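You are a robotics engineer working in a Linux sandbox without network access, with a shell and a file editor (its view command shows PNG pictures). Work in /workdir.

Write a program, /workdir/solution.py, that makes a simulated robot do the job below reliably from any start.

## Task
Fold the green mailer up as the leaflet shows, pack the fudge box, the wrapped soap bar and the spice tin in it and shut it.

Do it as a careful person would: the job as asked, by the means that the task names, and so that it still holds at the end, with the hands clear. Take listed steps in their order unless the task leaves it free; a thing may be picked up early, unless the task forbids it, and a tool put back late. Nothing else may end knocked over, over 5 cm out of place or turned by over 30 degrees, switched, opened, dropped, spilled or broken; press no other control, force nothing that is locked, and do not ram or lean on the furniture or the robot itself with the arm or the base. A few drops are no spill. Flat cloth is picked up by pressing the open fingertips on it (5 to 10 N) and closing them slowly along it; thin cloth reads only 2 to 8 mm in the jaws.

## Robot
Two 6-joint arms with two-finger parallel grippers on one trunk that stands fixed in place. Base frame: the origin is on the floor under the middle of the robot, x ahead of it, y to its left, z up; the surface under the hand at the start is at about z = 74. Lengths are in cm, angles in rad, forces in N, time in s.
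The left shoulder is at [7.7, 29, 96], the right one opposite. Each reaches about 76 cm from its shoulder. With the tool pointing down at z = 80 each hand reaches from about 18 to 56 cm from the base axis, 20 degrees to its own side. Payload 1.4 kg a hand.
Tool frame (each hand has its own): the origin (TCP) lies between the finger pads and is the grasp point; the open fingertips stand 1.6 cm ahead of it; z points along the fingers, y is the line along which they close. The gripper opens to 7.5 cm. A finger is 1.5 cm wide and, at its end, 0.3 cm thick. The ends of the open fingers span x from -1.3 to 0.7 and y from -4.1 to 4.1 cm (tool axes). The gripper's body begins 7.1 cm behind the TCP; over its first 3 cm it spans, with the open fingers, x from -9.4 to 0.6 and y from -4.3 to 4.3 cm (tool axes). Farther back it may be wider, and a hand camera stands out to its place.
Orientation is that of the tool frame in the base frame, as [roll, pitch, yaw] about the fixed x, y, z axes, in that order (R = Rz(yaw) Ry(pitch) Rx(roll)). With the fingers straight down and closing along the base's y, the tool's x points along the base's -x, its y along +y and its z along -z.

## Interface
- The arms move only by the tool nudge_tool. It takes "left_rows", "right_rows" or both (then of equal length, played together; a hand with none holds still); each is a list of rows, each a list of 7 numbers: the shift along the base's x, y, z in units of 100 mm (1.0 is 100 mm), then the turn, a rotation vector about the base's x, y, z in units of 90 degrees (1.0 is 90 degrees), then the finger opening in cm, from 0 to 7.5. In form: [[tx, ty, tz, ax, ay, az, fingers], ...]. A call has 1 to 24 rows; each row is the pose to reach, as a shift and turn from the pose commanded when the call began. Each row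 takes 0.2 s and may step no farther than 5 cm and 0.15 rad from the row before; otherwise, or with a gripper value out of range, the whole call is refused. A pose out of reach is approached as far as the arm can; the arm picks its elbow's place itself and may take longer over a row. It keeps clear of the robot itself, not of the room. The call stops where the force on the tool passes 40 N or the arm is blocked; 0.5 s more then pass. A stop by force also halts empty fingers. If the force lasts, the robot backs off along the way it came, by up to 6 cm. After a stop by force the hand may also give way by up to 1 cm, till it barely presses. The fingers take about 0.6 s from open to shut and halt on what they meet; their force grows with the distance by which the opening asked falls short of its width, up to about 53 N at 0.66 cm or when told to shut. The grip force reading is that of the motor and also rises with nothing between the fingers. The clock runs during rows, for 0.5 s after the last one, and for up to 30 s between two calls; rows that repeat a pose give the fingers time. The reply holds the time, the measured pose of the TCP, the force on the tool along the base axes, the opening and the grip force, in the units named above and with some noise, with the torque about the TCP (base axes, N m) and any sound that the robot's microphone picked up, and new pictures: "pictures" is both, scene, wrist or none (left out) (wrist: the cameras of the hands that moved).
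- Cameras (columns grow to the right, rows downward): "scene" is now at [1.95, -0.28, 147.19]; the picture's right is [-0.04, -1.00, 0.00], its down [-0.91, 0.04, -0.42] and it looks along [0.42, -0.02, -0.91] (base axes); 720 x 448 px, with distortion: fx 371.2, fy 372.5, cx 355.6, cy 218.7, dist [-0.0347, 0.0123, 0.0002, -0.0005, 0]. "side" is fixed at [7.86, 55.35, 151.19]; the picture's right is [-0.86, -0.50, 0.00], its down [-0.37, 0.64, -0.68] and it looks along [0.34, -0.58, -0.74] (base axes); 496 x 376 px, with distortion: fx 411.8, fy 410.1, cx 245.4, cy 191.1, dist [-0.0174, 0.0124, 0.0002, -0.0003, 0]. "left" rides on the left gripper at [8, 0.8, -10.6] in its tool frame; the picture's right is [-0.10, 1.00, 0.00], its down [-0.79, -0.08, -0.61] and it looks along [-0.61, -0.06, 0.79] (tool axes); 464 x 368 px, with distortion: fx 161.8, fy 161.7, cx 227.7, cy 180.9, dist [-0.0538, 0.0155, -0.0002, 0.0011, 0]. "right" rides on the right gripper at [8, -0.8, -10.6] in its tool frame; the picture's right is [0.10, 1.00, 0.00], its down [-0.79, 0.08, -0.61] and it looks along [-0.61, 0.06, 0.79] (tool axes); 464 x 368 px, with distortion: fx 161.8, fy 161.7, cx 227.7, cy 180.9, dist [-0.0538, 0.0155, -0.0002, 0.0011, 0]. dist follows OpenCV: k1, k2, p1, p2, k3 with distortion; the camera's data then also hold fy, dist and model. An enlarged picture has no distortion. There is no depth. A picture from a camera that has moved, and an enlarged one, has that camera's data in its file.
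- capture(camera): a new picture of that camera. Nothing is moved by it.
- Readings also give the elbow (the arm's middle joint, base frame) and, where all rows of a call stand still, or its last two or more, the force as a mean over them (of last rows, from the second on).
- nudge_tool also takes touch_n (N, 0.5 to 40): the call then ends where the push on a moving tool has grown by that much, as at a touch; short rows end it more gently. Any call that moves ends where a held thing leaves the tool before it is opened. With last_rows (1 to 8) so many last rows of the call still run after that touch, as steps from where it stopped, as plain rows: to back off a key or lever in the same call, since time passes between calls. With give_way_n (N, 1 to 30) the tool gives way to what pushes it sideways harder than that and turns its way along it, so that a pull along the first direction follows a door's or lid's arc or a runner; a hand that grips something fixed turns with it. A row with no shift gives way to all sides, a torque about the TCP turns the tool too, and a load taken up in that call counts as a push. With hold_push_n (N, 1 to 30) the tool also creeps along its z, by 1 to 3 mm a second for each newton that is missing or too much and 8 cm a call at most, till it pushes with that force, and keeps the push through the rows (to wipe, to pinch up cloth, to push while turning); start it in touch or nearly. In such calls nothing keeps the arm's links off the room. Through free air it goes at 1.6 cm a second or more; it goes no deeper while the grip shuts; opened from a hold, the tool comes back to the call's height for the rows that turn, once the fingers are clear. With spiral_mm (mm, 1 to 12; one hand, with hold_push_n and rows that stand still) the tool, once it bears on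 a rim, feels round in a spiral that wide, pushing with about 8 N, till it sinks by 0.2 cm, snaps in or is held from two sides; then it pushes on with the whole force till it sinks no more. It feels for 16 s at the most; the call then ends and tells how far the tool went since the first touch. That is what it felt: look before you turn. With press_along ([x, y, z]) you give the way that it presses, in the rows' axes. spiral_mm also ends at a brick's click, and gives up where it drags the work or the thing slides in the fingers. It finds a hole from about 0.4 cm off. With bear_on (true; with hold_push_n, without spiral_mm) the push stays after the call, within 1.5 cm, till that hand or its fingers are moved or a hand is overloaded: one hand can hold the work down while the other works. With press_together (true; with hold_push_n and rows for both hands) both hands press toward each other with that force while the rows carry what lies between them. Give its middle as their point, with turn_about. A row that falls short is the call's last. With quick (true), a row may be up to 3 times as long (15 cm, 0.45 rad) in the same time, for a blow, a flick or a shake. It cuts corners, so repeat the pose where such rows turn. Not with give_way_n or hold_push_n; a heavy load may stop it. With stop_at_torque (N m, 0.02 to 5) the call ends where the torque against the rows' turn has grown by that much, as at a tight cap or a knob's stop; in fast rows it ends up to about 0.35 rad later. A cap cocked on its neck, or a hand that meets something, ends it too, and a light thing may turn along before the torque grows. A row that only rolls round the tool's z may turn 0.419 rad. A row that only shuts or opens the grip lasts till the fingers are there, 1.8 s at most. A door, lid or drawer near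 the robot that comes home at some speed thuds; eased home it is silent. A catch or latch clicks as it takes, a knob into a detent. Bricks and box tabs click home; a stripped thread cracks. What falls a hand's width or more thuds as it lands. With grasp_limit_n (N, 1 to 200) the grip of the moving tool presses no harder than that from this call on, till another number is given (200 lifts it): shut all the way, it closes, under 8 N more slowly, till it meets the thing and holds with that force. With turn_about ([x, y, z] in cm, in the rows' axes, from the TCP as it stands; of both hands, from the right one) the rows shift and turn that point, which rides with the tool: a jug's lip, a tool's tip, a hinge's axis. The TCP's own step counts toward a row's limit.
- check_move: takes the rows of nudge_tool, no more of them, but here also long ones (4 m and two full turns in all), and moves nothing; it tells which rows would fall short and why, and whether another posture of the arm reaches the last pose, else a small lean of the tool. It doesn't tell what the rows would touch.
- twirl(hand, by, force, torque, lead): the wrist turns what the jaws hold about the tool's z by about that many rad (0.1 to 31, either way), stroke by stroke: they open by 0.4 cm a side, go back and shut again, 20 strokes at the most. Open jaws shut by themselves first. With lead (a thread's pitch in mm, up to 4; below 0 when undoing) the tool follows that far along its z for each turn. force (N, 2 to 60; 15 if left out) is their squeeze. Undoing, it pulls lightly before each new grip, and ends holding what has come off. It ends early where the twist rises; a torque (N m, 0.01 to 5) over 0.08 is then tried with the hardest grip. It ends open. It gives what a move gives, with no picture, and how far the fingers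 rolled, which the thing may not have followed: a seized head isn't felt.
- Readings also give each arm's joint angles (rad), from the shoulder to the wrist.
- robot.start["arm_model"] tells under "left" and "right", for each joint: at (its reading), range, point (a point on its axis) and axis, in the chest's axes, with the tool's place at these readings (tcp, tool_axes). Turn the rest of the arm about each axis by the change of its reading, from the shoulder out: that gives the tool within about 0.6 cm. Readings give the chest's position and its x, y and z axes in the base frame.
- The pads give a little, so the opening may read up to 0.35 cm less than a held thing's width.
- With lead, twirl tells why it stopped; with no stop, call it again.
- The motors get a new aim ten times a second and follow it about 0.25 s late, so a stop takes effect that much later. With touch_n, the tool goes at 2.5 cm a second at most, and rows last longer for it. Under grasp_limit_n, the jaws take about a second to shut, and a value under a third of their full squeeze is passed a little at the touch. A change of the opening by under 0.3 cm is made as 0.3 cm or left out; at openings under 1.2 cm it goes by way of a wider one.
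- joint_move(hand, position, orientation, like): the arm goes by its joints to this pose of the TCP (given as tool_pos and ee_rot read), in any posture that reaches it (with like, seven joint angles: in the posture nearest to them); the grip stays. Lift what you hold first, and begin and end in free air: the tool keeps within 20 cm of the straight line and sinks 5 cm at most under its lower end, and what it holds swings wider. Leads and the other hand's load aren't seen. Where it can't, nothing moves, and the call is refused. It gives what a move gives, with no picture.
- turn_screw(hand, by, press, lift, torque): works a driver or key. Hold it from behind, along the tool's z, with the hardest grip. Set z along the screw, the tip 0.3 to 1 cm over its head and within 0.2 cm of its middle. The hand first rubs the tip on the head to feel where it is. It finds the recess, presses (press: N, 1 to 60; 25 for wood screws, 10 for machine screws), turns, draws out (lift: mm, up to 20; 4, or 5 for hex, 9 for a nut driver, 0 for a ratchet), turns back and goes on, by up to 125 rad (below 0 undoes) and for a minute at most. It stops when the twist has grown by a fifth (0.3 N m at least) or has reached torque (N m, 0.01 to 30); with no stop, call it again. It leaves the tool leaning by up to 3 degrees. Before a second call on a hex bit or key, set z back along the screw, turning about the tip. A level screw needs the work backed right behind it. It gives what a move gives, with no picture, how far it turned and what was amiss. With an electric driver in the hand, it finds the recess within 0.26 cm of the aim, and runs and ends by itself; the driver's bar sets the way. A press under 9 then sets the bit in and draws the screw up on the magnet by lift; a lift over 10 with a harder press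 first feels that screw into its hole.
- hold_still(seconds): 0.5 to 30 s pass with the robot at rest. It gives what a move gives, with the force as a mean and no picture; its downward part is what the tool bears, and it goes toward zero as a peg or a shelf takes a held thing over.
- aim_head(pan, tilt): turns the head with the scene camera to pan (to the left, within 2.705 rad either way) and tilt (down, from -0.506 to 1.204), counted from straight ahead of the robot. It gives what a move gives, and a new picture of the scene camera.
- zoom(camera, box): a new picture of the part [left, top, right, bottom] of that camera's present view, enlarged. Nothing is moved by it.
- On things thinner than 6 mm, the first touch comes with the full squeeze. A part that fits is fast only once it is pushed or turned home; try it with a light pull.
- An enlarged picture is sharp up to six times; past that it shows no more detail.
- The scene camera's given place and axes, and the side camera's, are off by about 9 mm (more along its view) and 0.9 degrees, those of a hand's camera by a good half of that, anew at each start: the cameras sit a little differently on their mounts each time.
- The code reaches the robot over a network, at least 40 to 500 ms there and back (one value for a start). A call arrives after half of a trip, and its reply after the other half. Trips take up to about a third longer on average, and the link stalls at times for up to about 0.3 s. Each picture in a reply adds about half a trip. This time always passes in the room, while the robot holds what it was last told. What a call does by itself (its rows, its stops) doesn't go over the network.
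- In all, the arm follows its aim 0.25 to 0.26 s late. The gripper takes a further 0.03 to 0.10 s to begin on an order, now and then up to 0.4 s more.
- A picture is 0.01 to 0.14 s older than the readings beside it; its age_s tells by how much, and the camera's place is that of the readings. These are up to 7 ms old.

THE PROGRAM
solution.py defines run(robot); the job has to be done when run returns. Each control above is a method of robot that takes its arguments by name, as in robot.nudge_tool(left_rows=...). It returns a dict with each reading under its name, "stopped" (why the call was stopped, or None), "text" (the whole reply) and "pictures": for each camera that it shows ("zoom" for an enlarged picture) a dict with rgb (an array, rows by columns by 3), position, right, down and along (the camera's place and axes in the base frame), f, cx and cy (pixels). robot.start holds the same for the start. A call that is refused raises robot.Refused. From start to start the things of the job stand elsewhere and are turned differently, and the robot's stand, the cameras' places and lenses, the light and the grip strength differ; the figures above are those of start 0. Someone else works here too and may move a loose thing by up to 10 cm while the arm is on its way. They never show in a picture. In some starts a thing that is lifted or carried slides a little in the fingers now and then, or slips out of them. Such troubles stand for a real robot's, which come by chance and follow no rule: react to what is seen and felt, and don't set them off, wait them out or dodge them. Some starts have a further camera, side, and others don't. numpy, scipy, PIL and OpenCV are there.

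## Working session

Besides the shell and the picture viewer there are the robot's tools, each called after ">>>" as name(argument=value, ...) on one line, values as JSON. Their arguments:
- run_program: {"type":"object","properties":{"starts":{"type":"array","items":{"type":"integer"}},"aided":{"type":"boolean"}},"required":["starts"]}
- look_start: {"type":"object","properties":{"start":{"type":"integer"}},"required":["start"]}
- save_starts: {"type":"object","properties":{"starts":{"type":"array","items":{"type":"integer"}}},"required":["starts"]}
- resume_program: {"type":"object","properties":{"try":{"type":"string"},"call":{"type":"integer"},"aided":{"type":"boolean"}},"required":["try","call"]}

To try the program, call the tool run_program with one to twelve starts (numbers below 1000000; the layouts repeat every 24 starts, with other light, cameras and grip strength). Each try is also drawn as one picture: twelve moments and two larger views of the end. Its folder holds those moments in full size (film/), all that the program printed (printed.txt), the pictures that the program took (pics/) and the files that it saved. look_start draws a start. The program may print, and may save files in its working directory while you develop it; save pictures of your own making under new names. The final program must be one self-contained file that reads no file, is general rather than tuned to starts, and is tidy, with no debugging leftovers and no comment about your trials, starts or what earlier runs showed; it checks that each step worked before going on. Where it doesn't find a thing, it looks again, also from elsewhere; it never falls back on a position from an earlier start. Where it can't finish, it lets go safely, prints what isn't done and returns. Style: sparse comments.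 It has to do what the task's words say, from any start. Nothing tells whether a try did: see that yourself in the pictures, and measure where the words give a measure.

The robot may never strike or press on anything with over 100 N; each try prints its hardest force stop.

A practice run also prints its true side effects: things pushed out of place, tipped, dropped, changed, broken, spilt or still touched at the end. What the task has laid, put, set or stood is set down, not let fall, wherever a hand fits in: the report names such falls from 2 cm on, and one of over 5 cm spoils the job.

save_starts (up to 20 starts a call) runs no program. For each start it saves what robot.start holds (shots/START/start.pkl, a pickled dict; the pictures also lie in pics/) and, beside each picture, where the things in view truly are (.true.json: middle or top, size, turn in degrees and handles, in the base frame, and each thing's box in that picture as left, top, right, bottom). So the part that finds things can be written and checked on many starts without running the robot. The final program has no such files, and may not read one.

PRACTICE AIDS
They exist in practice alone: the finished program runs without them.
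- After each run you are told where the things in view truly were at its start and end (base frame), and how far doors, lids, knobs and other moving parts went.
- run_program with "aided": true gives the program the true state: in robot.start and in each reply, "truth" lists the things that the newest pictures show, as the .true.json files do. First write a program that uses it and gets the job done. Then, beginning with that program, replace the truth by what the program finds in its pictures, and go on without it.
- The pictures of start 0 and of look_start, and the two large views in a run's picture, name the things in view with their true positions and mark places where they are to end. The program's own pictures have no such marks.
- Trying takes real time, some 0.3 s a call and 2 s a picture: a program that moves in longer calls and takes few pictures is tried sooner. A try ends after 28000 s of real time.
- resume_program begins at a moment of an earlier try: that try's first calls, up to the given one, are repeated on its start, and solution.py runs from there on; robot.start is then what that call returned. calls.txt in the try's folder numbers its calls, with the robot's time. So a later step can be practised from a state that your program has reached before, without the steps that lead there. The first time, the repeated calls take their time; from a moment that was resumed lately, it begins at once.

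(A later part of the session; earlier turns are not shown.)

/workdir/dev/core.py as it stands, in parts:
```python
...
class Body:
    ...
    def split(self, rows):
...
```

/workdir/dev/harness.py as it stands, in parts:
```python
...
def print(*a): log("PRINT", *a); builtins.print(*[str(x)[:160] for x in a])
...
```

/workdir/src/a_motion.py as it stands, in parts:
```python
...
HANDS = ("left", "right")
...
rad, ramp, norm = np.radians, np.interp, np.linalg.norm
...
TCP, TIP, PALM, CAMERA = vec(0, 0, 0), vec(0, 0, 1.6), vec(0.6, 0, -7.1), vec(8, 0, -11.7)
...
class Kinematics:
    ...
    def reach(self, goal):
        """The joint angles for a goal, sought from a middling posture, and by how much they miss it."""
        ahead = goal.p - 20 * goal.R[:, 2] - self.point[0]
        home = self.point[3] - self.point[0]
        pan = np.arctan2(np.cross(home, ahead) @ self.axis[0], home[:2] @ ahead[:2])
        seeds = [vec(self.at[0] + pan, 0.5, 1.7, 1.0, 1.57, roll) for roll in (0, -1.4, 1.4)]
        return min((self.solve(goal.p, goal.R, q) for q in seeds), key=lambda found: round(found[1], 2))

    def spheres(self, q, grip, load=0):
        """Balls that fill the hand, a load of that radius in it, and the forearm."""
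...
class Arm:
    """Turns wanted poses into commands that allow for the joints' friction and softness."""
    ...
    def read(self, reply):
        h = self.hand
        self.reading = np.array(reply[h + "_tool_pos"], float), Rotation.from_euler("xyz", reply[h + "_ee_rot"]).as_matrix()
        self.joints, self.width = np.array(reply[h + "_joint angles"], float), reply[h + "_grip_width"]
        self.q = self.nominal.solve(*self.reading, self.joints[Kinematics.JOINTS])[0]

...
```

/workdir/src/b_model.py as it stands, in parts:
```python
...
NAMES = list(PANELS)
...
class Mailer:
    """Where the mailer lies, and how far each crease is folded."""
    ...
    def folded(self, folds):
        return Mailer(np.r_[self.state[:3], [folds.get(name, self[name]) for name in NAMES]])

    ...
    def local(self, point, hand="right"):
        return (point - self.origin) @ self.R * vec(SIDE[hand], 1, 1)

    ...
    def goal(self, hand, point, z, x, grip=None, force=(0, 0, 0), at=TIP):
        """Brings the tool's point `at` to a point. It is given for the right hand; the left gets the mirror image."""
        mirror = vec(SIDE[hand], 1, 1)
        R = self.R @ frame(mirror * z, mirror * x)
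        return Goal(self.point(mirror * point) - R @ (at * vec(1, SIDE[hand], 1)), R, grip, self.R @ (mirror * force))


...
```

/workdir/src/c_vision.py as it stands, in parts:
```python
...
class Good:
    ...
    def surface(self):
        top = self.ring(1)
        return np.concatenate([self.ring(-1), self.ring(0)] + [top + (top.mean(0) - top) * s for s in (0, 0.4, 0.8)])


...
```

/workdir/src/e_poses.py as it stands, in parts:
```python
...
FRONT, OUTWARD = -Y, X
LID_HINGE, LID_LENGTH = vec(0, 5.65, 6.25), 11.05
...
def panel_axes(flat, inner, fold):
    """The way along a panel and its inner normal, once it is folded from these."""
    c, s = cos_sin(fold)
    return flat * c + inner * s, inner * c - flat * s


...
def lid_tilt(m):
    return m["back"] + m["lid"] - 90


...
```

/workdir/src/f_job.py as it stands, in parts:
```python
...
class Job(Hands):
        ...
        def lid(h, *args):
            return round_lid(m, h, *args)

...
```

```bash
cd /workdir
cat > /tmp/t.py <<'EOF'
import pickle,sys,itertools
exec(''.join(open('/workdir/src/'+f).read() for f in ('a_motion.py','b_model.py','c_vision.py','d_eyes.py','e_poses.py')))
from scipy.spatial import cKDTree
np.set_printoptions(precision=2,suppress=True,linewidth=200)
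st=pickle.load(open('/workdir/shots/7/start.pkl','rb'))
A={h:Arm(h,st).kin for h in HANDS}; kin=A['right']; print(kin.low,kin.high)
folds={n:90 for n in NAMES if n.split()[-1] not in('wing','lid','flap','base')}
def round_wing(m, h, fold, grip, r=4.0, tilt=55):
    up, inner = panel_axes(Z, FRONT, lid_tilt(m))
    along = panel_axes(OUTWARD, inner, fold)[0]
    return m.goal(h, LID_HINGE + OUTWARD * 8.73 + up * 7.2 + along * r, panel_axes(-up, -along, tilt)[0], along, grip, at=TCP)
for x,y in ((38,0),(41,0),(41,3),(44,0)):
  m=Mailer([x,y,0]).folded(folds); S=m.surface(); L=m.local(S); lid=cKDTree(S[(L[:,1]>5.3)&(abs(L[:,0])<8.4)])
  for fold,tilt in ((102,55),(120,55),(120,46),(135,55),(135,46),(145,46)):
    g=round_wing(m,'right',fold,0,4,tilt); q,miss=kin.reach(g); c,r=kin.spheres(q,0.2)
    q2,_=A['left'].reach(round_wing(m,'left',45,0)); c2,r2=A['left'].spheres(q2,0.2)
    print(x,y,fold,tilt,'miss',round(miss,2),q,'lid',(lid.query(c)[0]-r).min().round(1),'arms',(norm(c[:,None]-c2,axis=-1)-r[:,None]-r2).min().round(1),'cam',g.p+g.R@CAMERA)
EOF
python3 /tmp/t.py
```

```text
[-2.58 -1.54  0.03 -1.54  0.03 -2.06] [3.02 2.06 3.05 1.54 3.11 2.06]
38 0 102 55 miss 0.0 [0.82 0.26 2.19 0.06 2.35 0.76] lid 2.1 arms 9.7 cam [25.87 -4.95 87.61]
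38 0 120 55 miss 0.0 [0.86 0.46 1.84 0.59 2.51 1.26] lid 1.8 arms 4.2 cam [27.91  0.36 87.61]
38 0 120 46 miss 0.0 [0.81 0.45 1.78 0.67 2.34 1.23] lid 0.7 arms 5.3 cam [28.08  0.26 89.82]
38 0 135 55 miss 0.0 [0.87 0.69 1.46 1.11 2.53 1.72] lid 1.0 arms 0.2 cam [30.8   4.12 87.61]
38 0 135 46 miss 0.0 [0.82 0.64 1.47 1.06 2.37 1.62] lid 0.0 arms 2.2 cam [30.94  3.98 89.82]
38 0 145 46 miss 0.0 [0.81 0.79 1.23 1.32 2.35 1.85] lid -0.5 arms 1.0 cam [33.34  5.99 89.82]
41 0 102 55 miss 0.0 [0.76 0.32 2.11 0.03 2.31 0.69] lid 2.1 arms 9.9 cam [28.87 -4.95 87.61]
41 0 120 55 miss 0.0 [0.81 0.51 1.77 0.53 2.49 1.17] lid 1.8 arms 4.4 cam [30.91  0.36 87.61]
41 0 120 46 miss 0.0 [0.75 0.52 1.69 0.65 2.33 1.16] lid 0.7 arms 5.5 cam [31.08  0.26 89.82]
41 0 135 55 miss 0.0 [0.82 0.75 1.36 1.08 2.53 1.63] lid 1.0 arms 0.3 cam [33.8   4.12 87.61]
41 0 135 46 miss 0.0 [0.77 0.71 1.36 1.05 2.37 1.54] lid 0.0 arms 2.4 cam [33.94  3.98 89.82]
41 0 145 46 miss 0.0 [0.76 0.87 1.08 1.35 2.36 1.79] lid -0.5 arms 1.3 cam [36.34  5.99 89.82]
41 3 102 55 miss 0.0 [0.81 0.4  2.   0.11 2.35 0.76] lid 2.1 arms 9.7 cam [28.87 -1.95 87.61]
41 3 120 55 miss 0.0 [0.86 0.6  1.61 0.66 2.51 1.25] lid 1.8 arms 4.2 cam [30.91  3.36 87.61]
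41 3 120 46 miss 0.0 [0.81 0.6  1.55 0.75 2.34 1.23] lid 0.7 arms 5.3 cam [31.08  3.26 89.82]
41 3 135 55 miss 0.0 [0.86 0.87 1.15 1.23 2.53 1.7 ] lid 1.0 arms 0.2 cam [33.8   7.12 87.61]
41 3 135 46 miss 0.0 [0.81 0.82 1.17 1.18 2.37 1.61] lid 0.0 arms 2.2 cam [33.94  6.98 89.82]
41 3 145 46 miss 0.38 [0.81 1.01 0.82 1.5  2.35 1.85] lid -0.6 arms 1.0 cam [36.34  8.99 89.82]
44 0 102 55 miss 0.0 [0.7  0.39 2.02 0.01 2.27 0.64] lid 2.1 arms 10.1 cam [31.87 -4.95 87.61]
44 0 120 55 miss 0.0 [0.76 0.58 1.68 0.5  2.47 1.09] lid 1.8 arms 4.6 cam [33.91  0.36 87.61]
44 0 120 46 miss 0.0 [0.71 0.59 1.58 0.64 2.32 1.1 ] lid 0.7 arms 5.7 cam [34.08  0.26 89.82]
44 0 135 55 miss 0.0 [0.77 0.82 1.24 1.06 2.53 1.54] lid 1.0 arms 0.5 cam [36.8   4.12 87.61]
44 0 135 46 miss 0.0 [0.72 0.79 1.22 1.06 2.37 1.48] lid 0.0 arms 2.6 cam [36.94  3.98 89.82]
44 0 145 46 miss 0.0 [0.72 0.98 0.89 1.39 2.37 1.73] lid -0.5 arms 1.5 cam [39.34  5.99 89.82]
```

```bash
cd /workdir; wc -l src/*; cat src/e_poses.py
```

```text
  327 src/a_motion.py
  157 src/b_model.py
  235 src/c_vision.py
   95 src/d_eyes.py
  173 src/e_poses.py
  604 src/f_job.py
 1591 total
# ---------------------------------------------------------------- where the fingers go
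# Each is a goal for hand h at mailer m, written for the right hand in the mailer's axes.

FRONT, OUTWARD = -Y, X
LID_HINGE, LID_LENGTH = vec(0, 5.65, 6.25), 11.05


def lean(tilt, bearing=0):
    """The fingers' way for a hand that leans by tilt: at bearing 0 outward, at 90 toward the robot."""
    (c, s), (out, front) = cos_sin(tilt), cos_sin(bearing)
    return -vec(s * out, -s * front, c)


def slant(out, front):
    return -vec(np.tan(rad(out)), -np.tan(rad(front)), 1)


def tilted(out, front):
    R = rot(Y, out) @ rot(X, front)
    return -R[:, 2], -R[:, 1]


def finger(grip, which):
    return vec(0, which * grip / 2, 1.6)


def panel_axes(flat, inner, fold):
    """The way along a panel and its inner normal, once it is folded from these."""
    c, s = cos_sin(fold)
    return flat * c + inner * s, inner * c - flat * s


def at_side_edge(m, h, fold, u, z, push, lift):
    along, normal = panel_axes(OUTWARD, Z, fold)
    aslant = rot(Z, 9)
    return m.goal(h, vec(u - 6.4, 0, z) + 6.4 * along, aslant @ slant(min(15, 85 - fold), -9), aslant @ FRONT, 7.5,
                  normal * lift - along * push, finger(7.5, -1))


def round_inner_wall(m, h, depth, grip, slope, front):
    along = panel_axes(OUTWARD, Z, slope)[0]
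    return m.goal(h, vec(16.5, 0, CARD) + along * (6 - depth), panel_axes(-along, Y, front)[0], FRONT, grip)


def at_front_wall(m, h, fold, gain, gap=0):
    """The front finger's pad lifts the wall by its edge, and later its tip pushes on the face."""
    along, normal = panel_axes(FRONT, Z, fold)
    front, grip = ramp(fold, [60, 150], [18, 8]), ramp(fold, [50, 100], [7.5, 4])
    below = min(1.6, 6.3 * np.sin(rad(m["front"])))
    tip = along * 6.3 + below * slant(0, front) if fold < 72 else along * 4.65 - normal * 0.2
    force = normal * gain * ramp(fold - m["front"], [0, 15, 60, 80], [0, 4.2, 4.5, 5.5]) - along * ramp(fold, [30, 60], [6, 0])
    return m.goal(h, vec(5, -5.65 - gap, 0.15) + tip, slant(ramp(fold, [20, 110], [14, 27]), front), OUTWARD, grip,
                  force, finger(grip, 1))


def under_lid(m, h, fold, gain, r, u, gap=0):
    along, normal = panel_axes(Y, Z, fold)
    tip = vec(u, 5.65, 0.15) + along * r - normal * (ramp(fold, [20, 70, 110], [2.6, 1.2, 0.6]) + gap)
    way = lean(ramp(fold, [20, 70, 120, 160], [58, 55, 40, 25]), ramp(fold, [20, 60, 110, 150], [5, -10, -10, 0]))
    return m.goal(h, np.maximum(tip, (-99, -99, 1.5)), way, FRONT, 0, normal * gain * 27 / r)


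def on_back_wall(m, h, fold, r, press):
    return m.goal(h, vec(3, 5.65, 0.5) + panel_axes(Y, Z, fold)[0] * r, slant(15, -3), FRONT, 0, -press * Z)


def at_ear(m, h, wall, fold, gain, gap=0):
    back = wall == "back"
    give = ramp(fold, [0, 20, 60, 100, 140, 175], [0, 3, 3, 0, -6, -14]) * (gain > 0)
    up, inner = panel_axes(Y if back else FRONT, Z, m[wall] + give)
    along, normal = panel_axes(OUTWARD, inner, fold)
    tip = (vec(9.5, 5.65 if back else -5.65, 0.15) + up * (ramp(fold, [90, 150], [2.2, 1.5]) + 0.4 * back)
           + along * ramp(fold, [0, 40, 100, 150], [3.4, 2.8, 2.8, 3.5]) - normal * (0.6 + gap))
    if back:
        tilt, bearing, roll = (ramp(fold, [20, 45, 60, 80, 100, 140, 160], row) for row in (
            [55, 50, 45, 45, 45, 45, 45], [-6, 25, 48, 65, 72, 76, 76], [8, 10, 5, 15, 35, 52, 55]))
        z = lean(tilt, bearing)
        x = rot(-z, roll) @ frame(z, rot(Z, -bearing) @ FRONT)[:, 0]
    else:
        z = slant(ramp(fold, [-30, 0, 90], [5, 10, 25]), ramp(fold, [0, 90, 170], [10, 12, 5]))
        x = rot(Z, np.clip(fold, 30, 90)) @ -OUTWARD
    return m.goal(h, tip, z, x, 0, normal * gain * ramp(fold, [60, 130, 175], [1.3, 2, 3]))


def round_ear(m, h, wall, fold, grip, press=0, u=9.7):
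    back = wall == "back"
    up, inner = panel_axes(Y if back else FRONT, Z, fold)
    tilt = 40 - 0.7 * (92 - fold) if back else 18 + 0.7 * (92 - fold)
    return m.goal(h, vec(u, 5.65 if back else -5.65, 0.15) + up * 2.6 + inner * 3.7, *tilted(0, tilt), grip, -press * Z, TCP)


def lifting_side(m, h, fold, slope, r, grip, lift=0):
    along, normal = panel_axes(OUTWARD, Z, fold)
    tip = vec(9.8, 0, 0.15) + along * 6.77 + panel_axes(OUTWARD, Z, slope)[0] * r
    return m.goal(h, tip, *tilted(90 - slope, 25), grip, normal * lift)


def rolling_side(m, h, u, z, out, grip, push=0, press=0):
    """The outer finger stands the outer wall up while the inner one rolls the inner wall over."""
    return m.goal(h, vec(u, ramp(out, [28, 55], [3.1, 1.5]), z), *tilted(out, ramp(out, [0, 28, 55], [49, 42, 30])), grip,
                  vec(-push, 0, -press), finger(grip, -1))


def astride_side(m, h, deep, back, grip, press=0):
    """Round the whole side wall, or only round its front end, where no wing is in the way."""
    tip, tilt = ((9.55, 3.1, 2), 49) if deep else ((9.55, -1.7, 4), 42)
    return m.goal(h, vec(*tip), *tilted(0, tilt), grip).backed(back).pushing(-press * Z)


def on_ridge(m, h, z, press, inward=0):
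    return m.goal(h, vec(9.4 - inward / 20, -3.9, z), *tilted(-inward, 53), 1.5, -press * Z, PALM)


def round_lid(m, h, fold, u, ahead, grip, r=6.8, force=(0, 0, 0)):
    """From the side, with the front fingertip that far ahead of the lid."""
    up, inner = panel_axes(Z, FRONT, fold)
    return m.goal(h, LID_HINGE + OUTWARD * u + up * r + inner * ahead, panel_axes(-up, -OUTWARD, 58)[0], up, grip,
                  force, finger(grip, -1))


def behind_wing(m, h, fold, out=0):
    c, s = cos_sin(fold)
    return round_lid(m, h, lid_tilt(m), 8.73 + 3.4 * c + 0.4 * s + out, 3.4 * s - 0.5 * c, 4.5, 6.8 + out / 2.5)


def lid_tilt(m):
    return m["back"] + m["lid"] - 90


def on_outside(lid, r, flap=0, s=0):
    """A point on the outside of the lid, or of its flap."""
    along, inner = panel_axes(Z, FRONT, lid + flap)
    return LID_HINGE + OUTWARD * 3 + panel_axes(Z, FRONT, lid)[0] * r + along * s - inner * 0.15


def from_top(tilt, out):
    return panel_axes(-panel_axes(Z, FRONT, tilt)[0], -OUTWARD, out)[0], OUTWARD


def at_flap(m, h, fold, grip, s=2.6, press=0, lid=0, tilt=None):
    """Round the flap, or, with a tilt of its own, with the rear finger on it."""
    return m.goal(h, on_outside(lid, LID_LENGTH, fold - lid, s), *from_top(tilt or fold, 10), grip, -press * Z,
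                  finger(grip, -1) if tilt else TIP)


def over_corner(m, h, lid, flap, s, r, gap, press=0, least_tilt=0):
    """The front finger on the flap and the rear one on the lid."""
    front, inner = on_outside(lid, LID_LENGTH, flap, s), panel_axes(Z, FRONT, lid)[1]
    span = on_outside(lid, r) - front
    tilt = max(least_tilt, np.degrees(np.arctan2(span[2], span[1])))
    grip = min(7.5, span @ inner / (panel_axes(Y, Z, tilt)[0] @ inner) + gap)
    return m.goal(h, front, *from_top(tilt, 16), grip, -press * Z, finger(grip, 1))


def on_lid(m, h, lid, r, press=0, tilt=0, grip=7.5):
    return m.goal(h, on_outside(lid, r), *from_top(tilt, 10), grip, -press * Z, finger(grip, -1))


def parked(h):
    return Goal(vec(27, -40 * SIDE[h], 98), frame(-Z, -X), 0)


def round_good(kind, foot, axes, grip):
    """The hand leans along the first of the good's axes and closes along the second."""
    return Goal(foot + axes @ vec(0.5 if kind == "tin" else 1.3, 0, 2.1), axes @ frame(panel_axes(-Z, -X, 24)[0], X), grip)


SIGHTS = [((12, 0, 10), lean(0), FRONT), ((22, 0, 7), lean(15), FRONT), ((14, -4, 12), tilted(45, 25)[0], FRONT),
          ((11, 3, 7), tilted(0, 49)[0], FRONT), ((12, -8, 14), slant(10, -10), FRONT), ((20, -8, 16), lean(10), FRONT - X),
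          ((11, 6, 10), lean(55, -10), FRONT), ((10, 3, 13), lean(58), Z), ((13, 2, 13), lean(55), OUTWARD),
          ((13, -3, 15), slant(16, 20), OUTWARD), ((15, -2, 9), tilted(0, 20)[0], OUTWARD), ((15, -4, 7), slant(18, 4), OUTWARD)]
```

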